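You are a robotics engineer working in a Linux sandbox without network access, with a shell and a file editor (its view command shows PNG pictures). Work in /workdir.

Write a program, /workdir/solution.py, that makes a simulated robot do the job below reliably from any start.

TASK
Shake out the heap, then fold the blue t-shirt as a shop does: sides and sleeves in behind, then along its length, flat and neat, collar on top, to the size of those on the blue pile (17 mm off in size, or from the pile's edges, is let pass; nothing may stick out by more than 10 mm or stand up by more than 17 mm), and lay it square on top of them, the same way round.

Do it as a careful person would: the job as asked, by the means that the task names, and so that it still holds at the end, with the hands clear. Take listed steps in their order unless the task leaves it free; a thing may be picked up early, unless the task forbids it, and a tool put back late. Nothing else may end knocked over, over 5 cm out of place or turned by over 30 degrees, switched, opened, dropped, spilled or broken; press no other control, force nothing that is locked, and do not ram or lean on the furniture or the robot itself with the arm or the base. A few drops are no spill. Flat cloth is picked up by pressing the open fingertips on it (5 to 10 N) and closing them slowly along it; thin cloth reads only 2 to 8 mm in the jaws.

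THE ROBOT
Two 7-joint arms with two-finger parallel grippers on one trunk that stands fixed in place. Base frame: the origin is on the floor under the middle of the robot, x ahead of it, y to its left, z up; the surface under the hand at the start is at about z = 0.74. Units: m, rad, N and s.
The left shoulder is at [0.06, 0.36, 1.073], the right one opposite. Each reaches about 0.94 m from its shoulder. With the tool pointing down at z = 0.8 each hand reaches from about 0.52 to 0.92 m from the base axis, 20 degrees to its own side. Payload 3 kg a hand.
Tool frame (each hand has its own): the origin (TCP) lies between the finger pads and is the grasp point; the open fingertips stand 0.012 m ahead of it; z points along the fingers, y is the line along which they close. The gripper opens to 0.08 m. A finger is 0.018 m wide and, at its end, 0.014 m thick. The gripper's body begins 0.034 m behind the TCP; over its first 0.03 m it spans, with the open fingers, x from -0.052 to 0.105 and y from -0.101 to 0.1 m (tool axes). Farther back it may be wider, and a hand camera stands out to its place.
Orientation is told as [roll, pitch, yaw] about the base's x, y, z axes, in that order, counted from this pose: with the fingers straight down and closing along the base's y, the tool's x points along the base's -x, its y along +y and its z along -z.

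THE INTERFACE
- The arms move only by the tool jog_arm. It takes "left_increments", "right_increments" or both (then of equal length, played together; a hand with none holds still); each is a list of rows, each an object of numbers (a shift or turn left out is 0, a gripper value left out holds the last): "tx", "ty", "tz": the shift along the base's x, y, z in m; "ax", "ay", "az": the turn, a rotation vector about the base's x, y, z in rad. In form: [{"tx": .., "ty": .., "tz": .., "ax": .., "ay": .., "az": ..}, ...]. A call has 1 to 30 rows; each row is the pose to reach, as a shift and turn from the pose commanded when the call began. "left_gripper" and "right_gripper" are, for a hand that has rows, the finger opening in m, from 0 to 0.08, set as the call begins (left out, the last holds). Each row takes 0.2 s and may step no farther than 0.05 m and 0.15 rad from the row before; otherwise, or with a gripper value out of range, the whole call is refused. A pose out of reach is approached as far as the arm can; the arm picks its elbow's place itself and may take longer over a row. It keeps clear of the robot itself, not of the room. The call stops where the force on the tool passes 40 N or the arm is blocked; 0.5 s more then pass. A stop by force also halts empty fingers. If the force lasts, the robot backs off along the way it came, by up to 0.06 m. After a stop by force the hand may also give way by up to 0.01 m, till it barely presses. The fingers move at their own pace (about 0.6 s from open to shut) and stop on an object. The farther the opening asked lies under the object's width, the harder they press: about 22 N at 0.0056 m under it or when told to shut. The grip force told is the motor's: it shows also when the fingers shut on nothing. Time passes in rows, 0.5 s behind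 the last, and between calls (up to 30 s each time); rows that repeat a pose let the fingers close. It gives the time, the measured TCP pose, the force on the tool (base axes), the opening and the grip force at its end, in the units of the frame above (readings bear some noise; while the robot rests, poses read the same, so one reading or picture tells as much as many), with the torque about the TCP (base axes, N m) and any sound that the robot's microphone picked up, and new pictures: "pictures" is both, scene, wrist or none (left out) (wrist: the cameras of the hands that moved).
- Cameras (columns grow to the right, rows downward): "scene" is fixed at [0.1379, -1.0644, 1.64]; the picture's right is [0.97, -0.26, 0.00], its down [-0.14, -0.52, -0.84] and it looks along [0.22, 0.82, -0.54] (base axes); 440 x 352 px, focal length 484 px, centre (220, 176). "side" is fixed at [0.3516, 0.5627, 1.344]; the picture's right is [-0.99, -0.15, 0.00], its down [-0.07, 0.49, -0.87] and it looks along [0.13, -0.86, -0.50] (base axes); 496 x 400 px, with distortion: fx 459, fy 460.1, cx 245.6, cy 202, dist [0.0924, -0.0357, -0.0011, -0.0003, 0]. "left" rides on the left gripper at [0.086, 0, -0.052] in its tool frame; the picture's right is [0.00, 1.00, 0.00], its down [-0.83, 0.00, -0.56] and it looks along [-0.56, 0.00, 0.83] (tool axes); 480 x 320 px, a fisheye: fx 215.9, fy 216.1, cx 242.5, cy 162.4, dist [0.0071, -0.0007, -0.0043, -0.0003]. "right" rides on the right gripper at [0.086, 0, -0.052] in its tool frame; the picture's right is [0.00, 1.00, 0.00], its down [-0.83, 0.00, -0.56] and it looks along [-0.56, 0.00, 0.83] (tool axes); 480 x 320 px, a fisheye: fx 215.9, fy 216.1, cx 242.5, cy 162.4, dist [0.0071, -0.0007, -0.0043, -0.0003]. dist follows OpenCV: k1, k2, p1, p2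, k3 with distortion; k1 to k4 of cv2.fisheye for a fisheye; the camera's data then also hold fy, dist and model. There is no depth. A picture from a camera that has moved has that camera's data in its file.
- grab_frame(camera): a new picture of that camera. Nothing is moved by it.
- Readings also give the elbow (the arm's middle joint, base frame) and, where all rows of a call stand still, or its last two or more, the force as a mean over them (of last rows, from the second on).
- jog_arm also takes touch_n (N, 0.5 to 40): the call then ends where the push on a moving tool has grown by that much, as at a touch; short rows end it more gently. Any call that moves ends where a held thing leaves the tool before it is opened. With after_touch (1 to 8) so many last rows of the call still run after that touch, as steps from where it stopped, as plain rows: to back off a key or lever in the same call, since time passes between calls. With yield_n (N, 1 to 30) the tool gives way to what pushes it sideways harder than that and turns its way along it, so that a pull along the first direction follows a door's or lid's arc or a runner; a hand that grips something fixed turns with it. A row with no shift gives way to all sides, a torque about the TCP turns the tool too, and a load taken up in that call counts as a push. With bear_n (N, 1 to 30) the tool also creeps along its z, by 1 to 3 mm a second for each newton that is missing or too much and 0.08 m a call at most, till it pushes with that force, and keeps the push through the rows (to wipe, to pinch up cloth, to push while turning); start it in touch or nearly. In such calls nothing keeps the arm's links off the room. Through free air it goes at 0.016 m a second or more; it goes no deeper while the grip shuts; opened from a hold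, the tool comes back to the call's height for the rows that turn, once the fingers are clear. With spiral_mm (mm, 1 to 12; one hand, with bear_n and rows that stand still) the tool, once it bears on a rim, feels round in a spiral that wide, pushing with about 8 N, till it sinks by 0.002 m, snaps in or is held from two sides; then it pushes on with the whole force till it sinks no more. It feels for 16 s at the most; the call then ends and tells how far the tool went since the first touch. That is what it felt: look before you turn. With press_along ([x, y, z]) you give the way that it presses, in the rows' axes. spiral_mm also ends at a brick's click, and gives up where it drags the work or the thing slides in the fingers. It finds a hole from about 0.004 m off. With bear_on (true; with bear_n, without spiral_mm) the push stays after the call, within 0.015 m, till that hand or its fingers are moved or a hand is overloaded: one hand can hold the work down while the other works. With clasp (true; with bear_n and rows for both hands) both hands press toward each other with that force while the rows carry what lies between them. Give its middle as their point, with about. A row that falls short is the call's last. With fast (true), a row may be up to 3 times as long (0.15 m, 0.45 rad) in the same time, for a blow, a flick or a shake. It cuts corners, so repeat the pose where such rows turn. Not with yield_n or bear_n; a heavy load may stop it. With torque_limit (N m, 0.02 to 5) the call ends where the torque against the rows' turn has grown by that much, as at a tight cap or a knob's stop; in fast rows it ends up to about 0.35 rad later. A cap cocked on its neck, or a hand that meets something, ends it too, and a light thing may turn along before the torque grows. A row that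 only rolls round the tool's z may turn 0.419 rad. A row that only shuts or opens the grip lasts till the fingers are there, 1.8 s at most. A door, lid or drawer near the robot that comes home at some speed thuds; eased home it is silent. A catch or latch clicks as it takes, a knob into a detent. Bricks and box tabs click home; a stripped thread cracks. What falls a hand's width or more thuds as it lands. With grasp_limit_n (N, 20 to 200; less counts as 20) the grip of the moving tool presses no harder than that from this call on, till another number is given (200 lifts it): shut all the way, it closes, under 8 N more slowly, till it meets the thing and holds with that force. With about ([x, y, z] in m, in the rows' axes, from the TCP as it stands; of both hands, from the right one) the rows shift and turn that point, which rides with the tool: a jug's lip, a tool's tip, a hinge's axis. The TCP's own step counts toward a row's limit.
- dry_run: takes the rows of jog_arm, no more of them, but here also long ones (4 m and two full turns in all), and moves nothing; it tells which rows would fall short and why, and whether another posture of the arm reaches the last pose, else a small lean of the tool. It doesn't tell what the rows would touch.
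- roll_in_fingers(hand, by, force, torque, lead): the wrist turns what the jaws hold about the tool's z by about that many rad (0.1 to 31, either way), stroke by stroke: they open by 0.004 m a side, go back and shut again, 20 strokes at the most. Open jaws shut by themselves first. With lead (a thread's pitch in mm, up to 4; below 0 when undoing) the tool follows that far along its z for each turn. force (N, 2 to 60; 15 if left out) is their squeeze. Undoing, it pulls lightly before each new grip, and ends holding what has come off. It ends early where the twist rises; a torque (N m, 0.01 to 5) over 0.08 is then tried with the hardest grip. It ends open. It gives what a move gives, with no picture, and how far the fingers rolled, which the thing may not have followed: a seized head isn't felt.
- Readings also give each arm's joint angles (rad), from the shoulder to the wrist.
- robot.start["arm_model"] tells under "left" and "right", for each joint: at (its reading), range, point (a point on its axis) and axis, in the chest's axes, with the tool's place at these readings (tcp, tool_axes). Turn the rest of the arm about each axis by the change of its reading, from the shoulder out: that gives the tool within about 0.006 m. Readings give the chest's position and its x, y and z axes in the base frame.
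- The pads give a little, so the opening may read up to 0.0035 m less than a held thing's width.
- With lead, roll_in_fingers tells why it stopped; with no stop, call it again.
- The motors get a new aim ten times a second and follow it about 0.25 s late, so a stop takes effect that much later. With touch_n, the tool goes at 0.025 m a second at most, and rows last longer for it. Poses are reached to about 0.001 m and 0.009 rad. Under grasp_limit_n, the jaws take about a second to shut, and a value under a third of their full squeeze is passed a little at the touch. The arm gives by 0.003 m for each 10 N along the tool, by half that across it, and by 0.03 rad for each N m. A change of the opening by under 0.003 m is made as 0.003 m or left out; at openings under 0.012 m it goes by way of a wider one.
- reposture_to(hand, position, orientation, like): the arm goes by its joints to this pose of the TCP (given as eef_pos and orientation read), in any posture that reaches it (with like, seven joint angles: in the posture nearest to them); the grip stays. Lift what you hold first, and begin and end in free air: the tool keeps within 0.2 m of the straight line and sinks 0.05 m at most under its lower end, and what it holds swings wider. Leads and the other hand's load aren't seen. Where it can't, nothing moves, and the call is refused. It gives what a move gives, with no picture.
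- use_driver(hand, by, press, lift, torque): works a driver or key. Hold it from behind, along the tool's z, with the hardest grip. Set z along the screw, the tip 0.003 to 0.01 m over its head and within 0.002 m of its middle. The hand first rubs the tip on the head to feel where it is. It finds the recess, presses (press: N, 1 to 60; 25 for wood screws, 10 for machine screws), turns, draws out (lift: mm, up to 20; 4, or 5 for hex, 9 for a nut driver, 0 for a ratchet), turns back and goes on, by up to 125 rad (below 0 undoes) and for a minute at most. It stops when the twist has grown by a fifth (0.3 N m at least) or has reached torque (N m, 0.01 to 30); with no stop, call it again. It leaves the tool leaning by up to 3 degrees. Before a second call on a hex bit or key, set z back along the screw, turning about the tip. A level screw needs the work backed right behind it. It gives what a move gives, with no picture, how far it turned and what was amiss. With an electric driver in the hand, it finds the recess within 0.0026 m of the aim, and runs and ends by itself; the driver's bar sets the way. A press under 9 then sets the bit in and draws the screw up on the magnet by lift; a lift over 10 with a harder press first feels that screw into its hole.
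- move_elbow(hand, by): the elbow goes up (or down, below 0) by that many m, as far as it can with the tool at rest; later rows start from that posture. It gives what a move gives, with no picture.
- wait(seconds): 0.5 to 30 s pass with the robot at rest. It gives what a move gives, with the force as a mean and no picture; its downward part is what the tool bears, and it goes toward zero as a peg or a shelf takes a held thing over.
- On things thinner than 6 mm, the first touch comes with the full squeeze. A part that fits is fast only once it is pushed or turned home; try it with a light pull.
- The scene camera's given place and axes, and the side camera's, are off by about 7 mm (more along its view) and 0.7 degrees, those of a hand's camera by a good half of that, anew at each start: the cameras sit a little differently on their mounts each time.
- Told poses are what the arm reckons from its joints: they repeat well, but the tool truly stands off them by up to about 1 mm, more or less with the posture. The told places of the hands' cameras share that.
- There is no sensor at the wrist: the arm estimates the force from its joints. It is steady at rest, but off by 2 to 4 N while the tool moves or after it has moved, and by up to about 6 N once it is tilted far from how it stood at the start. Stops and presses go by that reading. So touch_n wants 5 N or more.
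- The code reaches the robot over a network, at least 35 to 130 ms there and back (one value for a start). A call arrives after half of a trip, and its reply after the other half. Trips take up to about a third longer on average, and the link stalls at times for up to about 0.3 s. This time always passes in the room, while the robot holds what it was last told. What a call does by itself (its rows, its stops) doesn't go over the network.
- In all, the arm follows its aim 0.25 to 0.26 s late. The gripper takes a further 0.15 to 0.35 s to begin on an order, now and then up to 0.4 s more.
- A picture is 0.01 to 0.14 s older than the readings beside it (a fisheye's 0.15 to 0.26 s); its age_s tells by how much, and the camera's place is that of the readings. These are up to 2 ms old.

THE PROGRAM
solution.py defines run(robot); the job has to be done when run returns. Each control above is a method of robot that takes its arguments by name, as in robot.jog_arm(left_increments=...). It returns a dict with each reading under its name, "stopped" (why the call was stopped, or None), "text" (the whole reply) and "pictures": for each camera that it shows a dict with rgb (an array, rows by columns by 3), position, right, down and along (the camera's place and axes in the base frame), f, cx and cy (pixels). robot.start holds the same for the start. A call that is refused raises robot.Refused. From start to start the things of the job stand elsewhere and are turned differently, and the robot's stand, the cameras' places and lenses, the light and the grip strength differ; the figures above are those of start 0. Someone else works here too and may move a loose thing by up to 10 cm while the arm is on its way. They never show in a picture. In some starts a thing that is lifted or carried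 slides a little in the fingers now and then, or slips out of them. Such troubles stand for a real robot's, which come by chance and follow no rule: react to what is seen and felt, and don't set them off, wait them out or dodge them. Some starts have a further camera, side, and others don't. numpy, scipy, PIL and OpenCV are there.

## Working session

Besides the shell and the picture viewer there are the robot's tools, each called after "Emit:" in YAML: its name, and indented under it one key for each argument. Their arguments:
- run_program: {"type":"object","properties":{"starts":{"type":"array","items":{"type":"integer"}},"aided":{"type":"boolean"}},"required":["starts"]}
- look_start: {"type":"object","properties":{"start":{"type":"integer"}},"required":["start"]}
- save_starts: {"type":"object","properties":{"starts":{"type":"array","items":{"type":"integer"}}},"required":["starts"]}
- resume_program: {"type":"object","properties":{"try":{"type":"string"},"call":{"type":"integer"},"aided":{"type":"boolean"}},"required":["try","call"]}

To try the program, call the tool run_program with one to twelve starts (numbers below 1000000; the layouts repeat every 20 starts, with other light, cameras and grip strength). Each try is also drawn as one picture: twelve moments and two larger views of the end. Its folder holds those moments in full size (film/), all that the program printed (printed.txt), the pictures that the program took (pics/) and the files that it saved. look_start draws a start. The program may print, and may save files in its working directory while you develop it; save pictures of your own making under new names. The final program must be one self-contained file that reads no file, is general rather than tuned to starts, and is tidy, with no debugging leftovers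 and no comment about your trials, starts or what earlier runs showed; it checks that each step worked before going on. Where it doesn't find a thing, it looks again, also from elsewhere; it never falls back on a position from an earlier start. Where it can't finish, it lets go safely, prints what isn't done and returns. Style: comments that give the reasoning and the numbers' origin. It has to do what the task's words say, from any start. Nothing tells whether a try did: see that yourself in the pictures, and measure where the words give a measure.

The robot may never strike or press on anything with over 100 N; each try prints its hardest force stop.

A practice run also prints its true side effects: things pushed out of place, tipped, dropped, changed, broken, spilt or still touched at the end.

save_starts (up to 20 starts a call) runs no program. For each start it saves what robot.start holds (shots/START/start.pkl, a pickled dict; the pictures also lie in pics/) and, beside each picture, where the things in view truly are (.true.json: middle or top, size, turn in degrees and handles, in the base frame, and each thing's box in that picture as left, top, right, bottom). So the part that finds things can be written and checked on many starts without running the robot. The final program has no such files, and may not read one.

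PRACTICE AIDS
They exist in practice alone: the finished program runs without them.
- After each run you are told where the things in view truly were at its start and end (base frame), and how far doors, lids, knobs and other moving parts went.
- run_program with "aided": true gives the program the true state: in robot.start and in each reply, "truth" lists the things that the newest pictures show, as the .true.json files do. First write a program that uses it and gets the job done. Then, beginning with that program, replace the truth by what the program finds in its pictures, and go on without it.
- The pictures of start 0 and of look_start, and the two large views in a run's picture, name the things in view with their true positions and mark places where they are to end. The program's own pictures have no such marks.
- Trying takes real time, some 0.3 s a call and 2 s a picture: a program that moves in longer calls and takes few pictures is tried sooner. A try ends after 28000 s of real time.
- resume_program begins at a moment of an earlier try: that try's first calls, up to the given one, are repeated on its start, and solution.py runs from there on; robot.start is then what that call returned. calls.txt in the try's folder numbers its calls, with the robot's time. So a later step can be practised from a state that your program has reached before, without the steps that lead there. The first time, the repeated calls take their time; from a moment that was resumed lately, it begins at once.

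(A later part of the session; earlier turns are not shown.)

```bash
cd /workdir; wc -l src/*.py; cat src/a_arms.py
```

```text
  236 src/a_arms.py
  268 src/b_eyes.py
  164 src/c_shape.py
  705 src/d_job.py
 1373 total
"""Shakes out a heaped t-shirt, folds it as a shop does and lays it on the pile of folded ones.

1. The pile is measured with the hand cameras; it gives the size to fold to.
2. The shirt is shaken and hung by its corners till it lies open and face down.
3. Each side with its sleeve is folded onto the back, then the collar half over the hem half.
4. Both hands lift the packet by its fold and lay it on the pile.
Each step is checked, by the jaws' opening or in pictures. Lengths are in m, angles in rad.
"""
import itertools
from contextlib import suppress

import cv2
import numpy as np
from scipy.ndimage import map_coordinates
from scipy.optimize import least_squares
from scipy.spatial.transform import Rotation

HANDS = ("left", "right")
SIDE = {"left": 1, "right": -1}
OTHER = {"left": "right", "right": "left"}
QUARTER = np.pi / 2
TABLE = 0.74                                # height of the work top, from the task
SHOULDER = np.array([0.06, 0.36, 1.073])    # the left one, from the task


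class Setback(Exception):
    """A step did not work out; the job goes on from a fresh look at the table."""


class GiveUp(Exception):
    """The job cannot be finished."""


def unit(vector):
    return np.asarray(vector, float) / np.linalg.norm(vector)


def heading(angle):
    return np.array([np.cos(angle), np.sin(angle)])


def bearing(vector):
    return float(np.arctan2(vector[1], vector[0]))


def leftward(vector):
    return np.array([-vector[1], vector[0]])


def wrap(angle):
    return (angle + np.pi) % (2 * np.pi) - np.pi


# ---------------------------------------------------------------------------------- hand poses
# A pose is [x, y, z, yaw, lean x, lean y]. At yaw 0 the jaws close along y and the camera sits on
# the robot's side of the hand; the lean tips the fingers from straight down toward that direction.
# Such poses can be blended linearly, and the wrist then turns the way that its joint allows.

FINGERS_DOWN = np.diag([-1.0, 1.0, -1.0])
# The last joint runs from -3.65 to 2.08 rad (arm_model). As yaw, counted from the arm's own
# direction and positive where the camera swings outward, that is this range, less 0.25 each side.
WRIST_RANGE = (-1.83, 3.40)
NEAREST, FARTHEST = 0.18, 0.685     # the wrist's distance from the shoulder, within the elbow's range
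# Points on the underside of the gripper's body and of its camera, in tool axes (from the task).
HAND_UNDERSIDE = np.array([[x, y, -0.034] for x in (-0.052, -0.01, 0.035) for y in np.linspace(-0.101, 0.101, 11)]
                          + [[x, y, -0.034] for x in (0.055, 0.075, 0.095, 0.115) for y in (-0.03, 0, 0.03)])


def pose_at(xy, z, yaw=0.0, lean=(0.0, 0.0)):
    return np.array([xy[0], xy[1], z, yaw, lean[0], lean[1]], float)


def tipping(lean):
    return Rotation.from_rotvec([lean[1], -lean[0], 0.0])


def attitude(pose):
    return (tipping(pose[4:]) * Rotation.from_rotvec([0, 0, pose[3]])).as_matrix() @ FINGERS_DOWN


def from_shoulder(hand, xy):
    return np.asarray(xy[:2]) - SHOULDER[:2] * [1, SIDE[hand]]


def wrist_turn(hand, xy, yaw):
    return -SIDE[hand] * (yaw - bearing(from_shoulder(hand, xy)))


def unwound(hand, xy, yaw):
    """The same yaw, plus the whole turns that bring it nearest to the middle of the wrist's range."""
    offset = wrist_turn(hand, xy, yaw) - np.mean(WRIST_RANGE)
    return yaw - SIDE[hand] * (wrap(offset) - offset)


def wrist_limited(hand, xy, yaw):
    turn = wrist_turn(hand, xy, yaw)
    return yaw - SIDE[hand] * (np.clip(turn, *WRIST_RANGE) - turn)


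def wrist_distance(hand, pose):
    """Shoulder to wrist centre, which lies 0.207 m behind the TCP and 0.088 m inward (arm_model)."""
    fingers = attitude(pose)[:, 2]
    flange = pose[:3] - 0.207 * fingers - SHOULDER * [1, SIDE[hand], 1]
    return np.linalg.norm(flange - 0.088 * unit(flange - (flange @ fingers) * fingers))


def within_reach(hand, pose):
    """The pose, leaned just enough to keep the wrist where the elbow's range lets it go."""
    pose = pose.copy()
    outward = unit(from_shoulder(hand, pose))
    for _ in range(45):
        distance = wrist_distance(hand, pose)
        if NEAREST <= distance <= FARTHEST:
            break
        pose[4:] += 0.015 * outward * (1 if distance > 0.5 else -1)
    return pose


def hands_gap(first, second):
    """The least distance, seen from above, between the bodies of two hands in these poses."""
    first, second = ((pose[:3] + HAND_UNDERSIDE @ attitude(pose).T)[:, :2] for pose in (first, second))
    return np.linalg.norm(first[:, None] - second, axis=-1).min()


def arms_gap(places):
    """How far, seen from above, the nearer hand stays on its own side of the arm that reaches past it."""
    gaps = [np.inf]
    for hand in HANDS:
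        arm = unit(from_shoulder(OTHER[hand], places[OTHER[hand]]))
        offset = places[hand][:2] - places[OTHER[hand]][:2]
        if offset @ arm < 0:
            gaps.append(SIDE[hand] * offset @ leftward(arm))
    return min(gaps)


class Arms:
    """Moves the hands through poses, and raises Setback where they do not get there."""

    def __init__(self, robot):
        self.robot = robot
        self.state = dict(robot.start)

    def call(self, name, **arguments):
        try:
            reply = getattr(self.robot, name)(**arguments)
        except self.robot.Refused as refusal:
            raise Setback(f"{name} was refused: {refusal}") from refusal
        self.state.update(reply)
        return reply

    def attitude(self, hand):
        return Rotation.from_euler("xyz", self.state[hand + "_orientation"]).as_matrix() @ FINGERS_DOWN

    def pose(self, hand):
        position, axes = self.state[hand + "_eef_pos"], self.attitude(hand)
        lean = axes[:2, 2] / np.sinc(np.arccos(np.clip(-axes[2, 2], -1, 1)) / np.pi)
        yaw = bearing(-tipping(lean).inv().apply(axes[:, 0]))
        return pose_at(position, position[2], unwound(hand, position, yaw), lean)

    def holds(self, hand):
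        # Empty jaws shut to 0.5 mm or less; cloth keeps them 2 mm or more apart.
        return 0.001 < self.state[hand + "_width"] < 0.025

    def rows(self, hand, poses):
        start, axes = self.pose(hand)[:3], self.attitude(hand)
        steps = [np.r_[pose[:3] - start, Rotation.from_matrix(attitude(pose) @ axes.T).as_rotvec()]
                 for pose in poses]
        return [dict(zip(("tx", "ty", "tz", "ax", "ay", "az"), step.tolist())) for step in steps]

    def follow(self, paths, opening=None, **options):
        """Plays equally long lists of poses, one for each hand that moves."""
        paths = {hand: [within_reach(hand, pose) for pose in path] for hand, path in paths.items()}
        count, done = len(next(iter(paths.values()))), 0
        while done < count:
            # A call takes 30 rows, and its rotation vectors have to stay short of half a turn.
            end = done + 1
            while end < min(count, done + 30) and all(
                    abs(path[end][3] - path[done][3]) < 2.3 for path in paths.values()):
                end += 1
            arguments = {hand + "_increments": self.rows(hand, path[done:end]) for hand, path in paths.items()}
            if opening is not None:
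                arguments.update({hand + "_gripper": opening for hand in paths})
            reply = self.call("jog_arm", **arguments, **options)
            if reply["stopped"]:
                if "touch_n" in options and all(self.holds(hand) for hand in paths):
                    return
                raise Setback(f"a move was stopped: {reply['stopped']}")
            for hand, path in paths.items():
                if "bear_n" not in options and np.linalg.norm(self.pose(hand)[:3] - path[end - 1][:3]) > 0.015:
                    raise Setback(f"the {hand} arm fell short")
            done = end

    def line(self, goals, step=0.04, turn=0.12, start=None):
        """Straight paths to the goal poses, in rows no longer than step (m) and turn (rad)."""
        start = start or {hand: self.pose(hand) for hand in goals}
        changes = {hand: within_reach(hand, goal) - start[hand] for hand, goal in goals.items()}
        count = int(max(1, *(np.ceil(max(np.linalg.norm(change[:3]) / step, np.linalg.norm(change[3:]) / turn))
                             for change in changes.values())))
        return {hand: [start[hand] + change * (row + 1) / count for row in range(count)]
                for hand, change in changes.items()}

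    def move(self, *waypoints, step=0.04, turn=0.12, rest=0, opening=None, **options):
        """Goes through the waypoints (each a dict of hand: pose) without a halt, then rests some rows."""
        paths = {hand: [self.pose(hand)] for hand in waypoints[0]}
        for goals in waypoints:
            leg = self.line(goals, step, turn, {hand: path[-1] for hand, path in paths.items()})
            paths = {hand: path + leg[hand] for hand, path in paths.items()}
        self.follow({hand: path[1:] + path[-1:] * rest for hand, path in paths.items()}, opening, **options)

    def dash(self, *waypoints, **options):
        """A quick move of empty hands through free air."""
        self.move(*waypoints, step=0.09, turn=0.3, fast=True, **options)

    def shifted(self, hands, shift):
        return {hand: self.pose(hand) + np.r_[shift, 0, 0, 0] for hand in hands}

    def level(self, hands, z):
        return {hand: np.r_[self.pose(hand)[:2], z, self.pose(hand)[3:]] for hand in hands}

    def stay(self, hands, **options):
        self.follow({hand: [self.pose(hand)] for hand in hands}, **options)

    def straighten_elbow(self, hand, always=False):
        """Over many moves the elbow creeps sideways; this puts it back upright, with the hand in place."""
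        joints = self.state[hand + "_joint angles"]
        if not always and abs(joints[2]) < 0.35 and abs(joints[4]) < 0.8:
            return
        pose = self.pose(hand)
        swing = -SIDE[hand] * bearing(from_shoulder(hand, pose))
        upright = [swing, 0.1, 0.0, 1.7, 0.0, 1.6, -wrist_turn(hand, pose, pose[3])]
        try:
            self.call("reposture_to", hand=hand, position=list(self.state[hand + "_eef_pos"]),
                      orientation=list(self.state[hand + "_orientation"]), like=[float(a) for a in upright])
        except Setback:
            pass    # nothing has moved, and the present posture still works
```

```bash
cd /workdir; cat src/b_eyes.py
```

```text
# ------------------------------------------------------------------------------------- pictures
# Pictures of the hand cameras are redrawn as maps: the view from straight above onto a level
# plane. A map's rows run along x and its columns along y.

CELL = 0.002    # about one camera pixel from half a metre up
MAP_ORIGIN = np.array([0.12, -0.72])
MAP_XY = MAP_ORIGIN + CELL * np.stack(np.indices((470, 630)), axis=-1)
CAMERA_ON_HAND = np.array([0.086, 0.0, -0.052])     # from the task, in tool axes
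CAMERA_SLANT = np.arctan2(0.56, 0.83)               # it looks toward the fingers by this angle
FINGER_ROW = 0.66                                   # share of the picture's rows above the fingers


def camera_over(xy, z, yaw=0.0, tilt=0.25):
    """The hand pose that puts its camera at this place, looking down and ahead by tilt."""
    pose = pose_at(xy, z, yaw, (tilt - CAMERA_SLANT) * heading(yaw))
    pose[:3] -= attitude(pose) @ CAMERA_ON_HAND
    return pose


def project(picture, points, error):
    """Pixels of base-frame points; error is the mount's shift and turn, in the camera's axes."""
    axes = np.array([picture["right"], picture["down"], picture["along"]])
    local = ((points - picture["position"]) @ axes.T - error[:3]) @ Rotation.from_rotvec(error[3:]).as_matrix()
    radius = np.hypot(local[..., 0], local[..., 1]) + 1e-12
    angle = np.arctan2(radius, local[..., 2])
    scale = angle * np.polyval([*picture["dist"][::-1], 1], angle ** 2) / radius
    return local[..., :2] * scale[..., None] * [picture["f"], picture["fy"]] + [picture["cx"], picture["cy"]]


def disc(diameter):
    size = 2 * int(round(diameter / CELL / 2)) + 1
    return cv2.getStructuringElement(cv2.MORPH_ELLIPSE, (size, size))


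def morph(mask, operation, diameter):
    return cv2.morphologyEx(mask.astype(np.uint8), operation, disc(diameter)) > 0


def grown(mask, margin):
    return clearance(mask) <= margin


def clearance(mask):
    """For each cell, the distance to the nearest cell of the mask."""
    return CELL * cv2.distanceTransform((~mask).astype(np.uint8), cv2.DIST_L2, cv2.DIST_MASK_PRECISE)


def area(mask):
    return mask.sum() * CELL ** 2


def blobs(mask, least_area):
    """The connected parts of a mask that cover least_area (m^2) or more, largest first."""
    _, labels, stats, _ = cv2.connectedComponentsWithStats(mask.astype(np.uint8))
    areas = stats[1:, cv2.CC_STAT_AREA] * CELL ** 2
    return [labels == index + 1 for index in np.argsort(-areas) if areas[index] >= least_area]


def outline(mask):
    """Base-frame points round the largest part of a mask, counter-clockwise from above."""
    contours, _ = cv2.findContours(mask.astype(np.uint8), cv2.RETR_EXTERNAL, cv2.CHAIN_APPROX_NONE)
    return MAP_ORIGIN + CELL * max(contours, key=cv2.contourArea)[:, 0, ::-1]


def polygon_mask(corners):
    cells = np.round((np.asarray(corners) - MAP_ORIGIN)[:, ::-1] / CELL * 16).astype(np.int32)
    return cv2.fillPoly(np.zeros(MAP_XY.shape[:2], np.uint8), [cells], 1, shift=4) > 0


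def hull_mask(points):
    return polygon_mask(cv2.convexHull(np.asarray(points, np.float32))[:, 0])


def sample(layer, points):
    cells = np.round((np.asarray(points) - MAP_ORIGIN) / CELL).astype(int)
    cells = np.clip(cells, 0, np.array(layer.shape[:2]) - 1)
    return layer[cells[..., 0], cells[..., 1]]


class View:
    """One picture as a map at height z, sorted into blue cloth, its white print and bare wood."""

    def __init__(self, picture, error, z):
        self.eye, self.z = np.asarray(picture["position"]), z
        pixels = project(picture, np.dstack([MAP_XY, np.full(MAP_XY.shape[:2], z)]), error).astype(np.float32)
        height, width = picture["rgb"].shape[:2]
        off_centre = np.linalg.norm(pixels - [picture["cx"], picture["cy"]], axis=-1)
        # The fisheye's image circle is as wide as the picture, and dark at its rim.
        self.seen = (pixels[..., 1] > 1) & (pixels[..., 1] < FINGER_ROW * height) & (off_centre < 0.46 * width)
        colour = cv2.remap(picture["rgb"].astype(np.float32), pixels, None, cv2.INTER_LINEAR)
        self.colour = cv2.GaussianBlur(colour, (0, 0), 0.6) + 1
        red, green, blue = np.moveaxis(self.colour, -1, 0)

        # These ratios do not depend on the light's strength. Blueness is about 0.5 on the cloth,
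        # -0.4 on wood and near 0 on anything white or grey; the share of green tells wood from
        # red or yellow things, and the cloth from teal ones.
        blueness = (blue - red) / (blue + red)
        hue = (green - blue) / np.maximum(red - blue, 1)
        warm = self.seen & (blueness < -0.15)
        wood_blueness, wood_hue = (np.median(blueness[warm]), np.median(hue[warm])) if warm.any() else (-0.4, 0.55)
        self.wood = self.seen & (np.abs(blueness / wood_blueness - 1.1) < 0.5) & (np.abs(hue - wood_hue) < 0.22)
        bluish = self.seen & (blue > 1.15 * green)
        core = morph(bluish & (blueness > 0.22), cv2.MORPH_OPEN, 0.006)
        core |= bluish & (blueness > 0.12) & grown(core, 0.04)     # seen aslant, the cloth has a pale sheen
        # Where blue is nearly level with red, a blurred edge is half cloth and half wood.
        blue_cloth = self.seen & grown(core, 0.004) & (blueness > -0.05)

        # The print is what is neither blue nor wood within the cloth's hull, an emblem's radius
        # deep at most; it lies on the outline where a fold crosses it.
        inner, self.cloth = np.zeros_like(core), np.zeros_like(core)
        for blob in blobs(blue_cloth, 0.002):      # anything smaller is some other blue thing
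            inner |= hull_mask(outline(blob)) & grown(blob, 0.05)
            self.cloth |= blob
        inner &= self.seen & ~grown(morph(self.wood, cv2.MORPH_OPEN, 0.008), 0.003)
        self.cloth |= inner
        # The print reflects about four times as much red as the cloth; its edge lies halfway.
        self.white = inner & (red > 2.5 * np.median(red[core])) if core.any() else inner

    def shadow_of(self, corners, top):
        """The cells that a block with this footprint, from the table up to top, covers in the map."""
        scales = [(self.eye[2] - self.z) / (self.eye[2] - z) for z in (TABLE, top)]
        return hull_mask(np.vstack([self.eye[:2] + (corners - self.eye[:2]) * scale for scale in scales]))

    def raised(self, mask, height):
        """Where the cells of a mask lie if what they show stands this much higher than the map."""
        scale = 1 - height / (self.eye[2] - self.z)
        row, column = (1 - scale) * (self.eye[:2] - MAP_ORIGIN) / CELL
        shrink = np.array([[scale, 0, column], [0, scale, row]])
        return cv2.warpAffine(mask.astype(np.uint8), shrink, mask.shape[::-1], flags=cv2.INTER_NEAREST) > 0

    def emblem_near(self, place, within):
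        """The middle of the whole, round emblem that lies nearest to place, or None."""
        found = []
        for blob in blobs(morph(self.white, cv2.MORPH_OPEN, 0.04), 0.004):    # the opening drops the lettering
            rim = outline(blob)
            middle = MAP_XY[polygon_mask(rim)].mean(axis=0)
            radii = np.linalg.norm(rim - middle, axis=1)
            if radii.std() < 0.07 * radii.mean() and self.seen[grown(blob, 0.006)].all():
                found.append((np.linalg.norm(middle - place), tuple(middle)))
        return np.array(min(found)[1]) if found and min(found)[0] < within else None


class Frame:
    """A place and a direction on the table: v runs along a shirt toward its collar, u to v's left."""

    def __init__(self, origin, along):
        self.origin, self.along = np.asarray(origin, float), unit(along)
        self.across = leftward(self.along)

    def at(self, u, v):
        return self.origin + np.multiply.outer(u, self.across) + np.multiply.outer(v, self.along)

    def local(self, points):
        offset = np.asarray(points) - self.origin
        return offset @ self.across, offset @ self.along


class Pile(Frame):
    """The top shirt of the pile, measured in a view from above; the origin is its middle."""

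    def __init__(self, view, emblem):
        offset = MAP_XY - emblem
        distance = np.linalg.norm(offset, axis=-1)
        blob = next(part for part in blobs(view.cloth & (distance < 0.19), 0) if sample(part, emblem))
        rim = outline(blob)
        gap = np.minimum(clearance(blob ^ morph(blob, cv2.MORPH_ERODE, 0.004)), 0.006)

        # A folded shirt is its own mirror image, and the cap on the gaps discounts a heap that touches it.
        def lopsidedness(frame):
            u, v = frame.local(rim)
            return sample(gap, frame.at(-u, v)).mean()
        axis = min((Frame(emblem + shift * leftward(heading(angle)), heading(angle))
                    for angle in np.radians(np.arange(0, 180, 0.5)) for shift in (-0.002, 0, 0.002)),
                   key=lopsidedness)
        # The lettering lies under the emblem, on the side away from the collar.
        lettering = view.white & blob & (distance > 0.055) & (distance < 0.09)
        if lettering.any() and offset[lettering].mean(axis=0) @ axis.along > 0:
            axis = Frame(axis.origin, -axis.along)

        u, v = axis.local(rim)
        flank = (np.abs(v - 0.03) < 0.07) & (np.abs(u) < 0.11)
        middle = np.abs(u) < 0.065
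        if not ((flank & (u > 0)).any() and (flank & (u < 0)).any()):
            raise Setback("the pile's sides are hidden")
        left, right = np.median(u[flank & (u > 0)]), np.median(u[flank & (u < 0)])
        fold, collar = np.median(v[middle & (v < 0)]), v[middle].max()
        super().__init__(axis.at((left + right) / 2, (fold + collar) / 2), axis.along)
        self.width, self.length, self.top, self.emblem = left - right, collar - fold, view.z, emblem

    def corners(self, margin=0.0):
        return self.at((self.width / 2 + margin) * np.array([1, -1, -1, 1]),
                       (self.length / 2 + margin) * np.array([1, 1, -1, -1]))


def shirt_in(views, pile):
    """The mask of the largest piece of cloth beside the pile, or None."""
    cloth = np.any([view.cloth & ~view.shadow_of(pile.corners(0.016), pile.top) for view in views], axis=0)
    # Raised cloth looks wider than it is; where any view shows wood, there is none.
    cloth &= ~np.any([grown(view.wood, 0.003) & ~view.cloth for view in views], axis=0)
    parts = blobs(morph(cloth, cv2.MORPH_OPEN, 0.004), 0.002)
    return polygon_mask(outline(parts[0])) if parts else None


class Table:
    """What lies where on the table, from several views at the table's height."""

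    THING = 0.085   # every other thing is taken to be this tall, as a basket or a small bottle is

    def __init__(self, views, pile, earlier=None):
        hidden = [view.shadow_of(pile.corners(0.016), pile.top) for view in views]
        self.shirt = shirt_in(views, pile)
        self.white = np.any([view.white & ~shadow for view, shadow in zip(views, hidden)], axis=0)
        self.whole = self.shirt is not None and np.any([view.seen for view in views], axis=0)[grown(self.shirt, 0.01)].all()

        if earlier is None:
            top = blobs(morph(np.any([view.wood for view in views], axis=0), cv2.MORPH_OPEN, 0.012), 0)[0]
            depth = top.sum(axis=0)
            free_run = top[:, depth > 0.9 * depth.max()]
            self.edge = MAP_ORIGIN[0] + CELL * np.median(free_run.argmax(axis=0))
            self.wall = MAP_ORIGIN[0] + CELL * (len(top) - 1 - np.median(free_run[::-1].argmax(axis=0)))
        else:
            self.edge, self.wall = earlier.edge, earlier.wall
        beyond = (MAP_XY[..., 0] < self.edge + 0.01) | (MAP_XY[..., 0] > self.wall - 0.02)

        # Each camera reports the things on its own side. A glint on the wood shows in one view
        # only, a real thing in all. What is seen may be a thing's foot or its head, so both count.
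        bare = [view.wood | grown(view.cloth, 0.006) | shadow for view, shadow in zip(views, hidden)]
        bare = [morph(open_, cv2.MORPH_CLOSE, 0.008) & view.seen for view, open_ in zip(views, bare)]
        never_bare = ~np.any(bare, axis=0)
        aside = [np.abs(MAP_XY[..., 1] - view.eye[1]) for view in views]
        found, known = np.zeros_like(beyond), np.zeros_like(beyond)
        for view, open_, distance in zip(views, bare, aside):
            own = view.seen & (distance < np.min(aside, axis=0) + 0.02)
            known |= own
            for part in blobs(own & ~open_ & ~beyond, 0.0001):
                if (part & never_bare).any():
                    found |= part | view.raised(part, self.THING)
        self.things = morph(found, cv2.MORPH_CLOSE, 0.04) | (~known & ~beyond & (earlier.things if earlier else True))

        on_pile = polygon_mask(pile.corners(0.016))
        self.height = np.select([MAP_XY[..., 0] > self.wall - 0.015, grown(self.things, 0.006), on_pile],
                                [1.0, self.THING, pile.top - TABLE + 0.004], 0.0)
        self.hand_room = clearance(self.height >= self.THING)
        self.cloth_room = clearance(self.things | beyond | on_pile)

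    def has_room_for(self, pose, opening):
        """Whether a hand in this pose stays off the things, the pile and the wall."""
        axes = attitude(pose)
        underside = pose[:3] + HAND_UNDERSIDE @ axes.T
        fingers = pose[:2] + np.outer([-1, 0, 1], axes[:2, 1]) * (opening / 2 + 0.014)
        return bool(np.all(underside[:, 2] - TABLE >= np.maximum(sample(self.height, underside[:, :2]), 0.012))
                    and np.all(pose[2] - TABLE >= sample(self.height, fingers)))

    def best_place(self, places, shape):
        """The frame among places that leaves most room round a shape.

        Each row of shape is (u, v, room): a point of the cloth, and the room that a hand needs
        there to pinch it later (0 if none has to).
        """
        u, v, room = np.transpose(shape)

        def margin(place):
            points = place.at(u, v)
            spare = np.minimum(sample(self.cloth_room, points), sample(self.hand_room, points) - room)
            return np.sort(np.minimum(spare, 0.04))[:4] @ [1, 0.3, 0.1, 0.1]
        return max(places, key=margin)
```

```bash
cd /workdir; cat src/c_shape.py
```

```text
# ----------------------------------------------------------------------------- the shirt's shape
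# One half of the flat shirt's outline as (u, v) from the middle of its hem, measured in pictures:
# hem corner, armpit, the two ends of the cuff, shoulder, collar tip and neck.
HALF_SHIRT = np.array([(0.157, 0.0), (0.16, 0.255), (0.205, 0.255), (0.24, 0.335),
                       (0.135, 0.385), (0.052, 0.43), (0.0, 0.42)])
SHIRT = np.vstack([HALF_SHIRT, HALF_SHIRT[-2::-1] * [-1, 1]])
HEM_CORNER, ARMPIT, CUFF_LOW, CUFF_TIP, SHOULDER_TOP, COLLAR_TIP, NECK = HALF_SHIRT
STATIONS = np.arange(0.05, 0.39, 0.02)      # the v at which the folded sides are measured
COLLAR_HALF = STATIONS > 0.2                # those of the half that ends on top


def just_inside(mask, tip, radius=0.028):
    """Where to pinch a tip of the cloth: about 12 mm in from both edges of a square corner."""
    return MAP_XY[mask & (np.linalg.norm(MAP_XY - tip, axis=-1) < radius)].mean(axis=0)


def farthest(points, direction):
    return points[np.argmax(points @ direction)]


def find_hem(shirt):
    """The hem's frame, if the shirt lies open: it is the one straight edge of its width with a
    square corner at each end."""
    if area(shirt) < 0.097:     # open, the shirt covers 0.1 to 0.14 m^2, doubled 0.06 to 0.09
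        return None
    rim = outline(shirt)
    tips = cv2.approxPolyDP(cv2.convexHull(rim.astype(np.float32)), 0.003, True)[:, 0]
    best, best_score = None, 0
    for left, right in itertools.permutations(tips, 2):
        half = np.linalg.norm(left - right) / 2
        if not 0.8 < half / HEM_CORNER[0] < 1.08:
            continue
        hem = Frame((left + right) / 2, leftward(right - left))
        across, along = np.linspace(-1, 1, 15), np.linspace(0.025, 0.12, 6)
        inside = sample(shirt, hem.at(*np.meshgrid(across * (half - 0.022), along))).mean(axis=0).min()
        beside = sample(shirt, hem.at(*np.meshgrid([-half - 0.035, half + 0.035], along))).mean()
        below = sample(shirt, hem.at(across * half, np.full(15, -0.02))).mean()
        score = inside - beside - below
        if score > 0.8 and score + half > best_score:
            best, best_score = hem, score + half
    if best is None:
        return None
    left, right = (hem_corner(shirt, best, side) for side in (1, -1))
    return Frame((left + right) / 2, leftward(right - left))


def hem_corner(shirt, frame, side):
    return farthest(outline(shirt), side * frame.across - frame.along)


def cuff_tip(shirt, frame, side):
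    rim = outline(shirt)
    return rim[np.argmax(rim @ (side * frame.across + 0.3 * frame.along) + (frame.local(rim)[1] > 0.25))]


def shows_front(shirt, white, hem):
    """Whether an open shirt lies face up, as far as can be told.

    Laid down by the cuffs, it has its collar part turned over. Face up, that may hide all of the
    print; face down, it brings a sliver of the emblem into view along its fold.
    """
    end = np.percentile(hem.local(MAP_XY[shirt])[1], 99.5)
    v = hem.local(MAP_XY[white & morph(shirt, cv2.MORPH_ERODE, 0.008)])[1]
    return np.sum(v < end - 0.04) * CELL ** 2 > 0.0003 or (end < 0.35 and len(v) * CELL ** 2 < 0.0001)


def thick_part(shirt):
    """The shirt without its thin tips, which may stand up and are then seen out of place."""
    return blobs(morph(shirt, cv2.MORPH_OPEN, 0.016), 0)[0]


def rim_tips(shirt):
    """(hand, tip) all round a heap; first those that stick out most, where fewest layers lie."""
    shirt = thick_part(shirt)
    centre, rim = MAP_XY[shirt].mean(axis=0), outline(shirt)
    tips = [farthest(rim, heading(angle)) for angle in np.radians(np.arange(0, 360, 20))]
    tips.sort(key=lambda tip: area(shirt & (np.linalg.norm(MAP_XY - tip, axis=-1) < 0.05)))
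    return [("left" if tip[1] > centre[1] else "right", tip) for tip in tips]


def sided_tips(shirt, hem, face_up):
    """(hand, tip) for the hem corners and then the cuffs of an open shirt, the nearer first.

    Each side goes to the hand that will have it when the shirt lies ready to be folded: face down,
    with its collar toward the robot.
    """
    shirt, face = thick_part(shirt), 1 if face_up else -1
    return [choice for tip_of in (hem_corner, cuff_tip)
            for choice in sorted(((hand, tip_of(shirt, hem, face * SIDE[hand])) for hand in HANDS),
                                 key=lambda choice: np.linalg.norm(from_shoulder(*choice)))]


def loose_corner_pairs(shirt, laid):
    """Pairs of corners to hang a shirt by that was laid down doubled, heading this way; the best first.

    Each pair is one end of the fold and the corner that lies farthest off the fold. If that is a
    cuff, the other cuff is the end over 0.41 m from it; a hem corner shares the hem with the nearer end.
    """
    body = thick_part(shirt)
    tips = cv2.approxPolyDP(cv2.convexHull(outline(body).astype(np.float32)), 0.003, True)[:, 0]
    ends = [farthest(tips, laid + side * leftward(laid)) for side in (1, -1)]
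    depth = np.abs((tips - ends[0]) @ leftward(unit(ends[1] - ends[0])))
    # The share of cloth round a tip is 1/4 at a true corner and nears 1/2 along an edge.
    bluntness = np.array([shirt[np.linalg.norm(MAP_XY - tip, axis=-1) < 0.05].mean() for tip in tips])
    loose = tips[np.argmax(np.where(depth > 0.5 * depth.max(), depth - 0.6 * bluntness, -1))]
    nearer, farther = sorted(ends, key=lambda end: np.linalg.norm(end - loose))
    ends = (farther, nearer) if np.linalg.norm(farther - loose) > 0.41 else (nearer, farther)
    # A tip that lies against something can still be taken farther in.
    return [(just_inside(body, end, radius), just_inside(body, loose)) for end in ends for radius in (0.028, 0.05, 0.07)
            if np.linalg.norm(end - loose) > 0.2]


def along_edges(corners):
    """Points 10 mm apart along a line of (u, v) corners."""
    return np.vstack([np.linspace(start, end, int(np.linalg.norm(end - start) / 0.01), endpoint=False)
                      for start, end in zip(corners, corners[1:])])


def firm_edges(folds):
    """The edges that lie in a known place even if sleeves or hem curl: collar, shoulders and sides.

    folds has an entry for each side (1 or -1) that is being folded in: None, or once it is done its
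    flank at the STATIONS.
    """
    points = []
    for side in (1, -1):
        top = along_edges(np.array([NECK, COLLAR_TIP, SHOULDER_TOP]))
        points.append(top[top[:, 0] < (0.072 if side in folds else 1)] * [side, 1])    # short of the fold
        if side not in folds:
            points.append(along_edges(np.array([HEM_CORNER + [0, 0.045], ARMPIT - [0, 0.02]])) * [side, 1])
        elif folds[side] is not None:
            points.append(np.c_[side * folds[side], STATIONS])
    return np.vstack(points)


def settle(shirt, frame, edges):
    """Shifts and turns a frame till these (u, v) points lie on the outline; also gives how far each is inside."""
    depth = clearance(~shirt) - clearance(shirt)
    depth -= np.sign(depth) * CELL / 2

    def moved(change):
        return Frame(frame.origin + change[:2], heading(bearing(frame.along) + change[2]))

    def misfit(change):
        return map_coordinates(depth, ((moved(change).at(*edges.T) - MAP_ORIGIN) / CELL).T, order=1, mode="nearest")
    # The light pull toward the given frame settles what the edges leave open.
    fit = least_squares(lambda change: np.r_[misfit(change - 1), 0.1 * (change - 1)], np.ones(3),
                        loss="soft_l1", f_scale=0.003, diff_step=1e-3)
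    return moved(fit.x - 1), misfit(fit.x - 1)


def flank(shirt, frame, side, stations):
    """How far out to one side the shirt reaches at each of these v."""
    u, v = frame.local(outline(shirt))
    return np.array([np.max(side * u[np.abs(v - station) < 0.01], initial=0) for station in stations])


def strip_axis(shirt, frame):
    """The frame on the middle line of a shirt with both sides folded in, and its two flanks at the stations."""
    offsets = (flank(shirt, frame, 1, STATIONS) - flank(shirt, frame, -1, STATIONS)) / 2
    slope, offset = np.polyfit(STATIONS, offsets, 1)
    axis = Frame(frame.at(offset, 0), frame.along + slope * frame.across)
    return axis, np.array([flank(shirt, axis, side, STATIONS) for side in (1, -1)])
```

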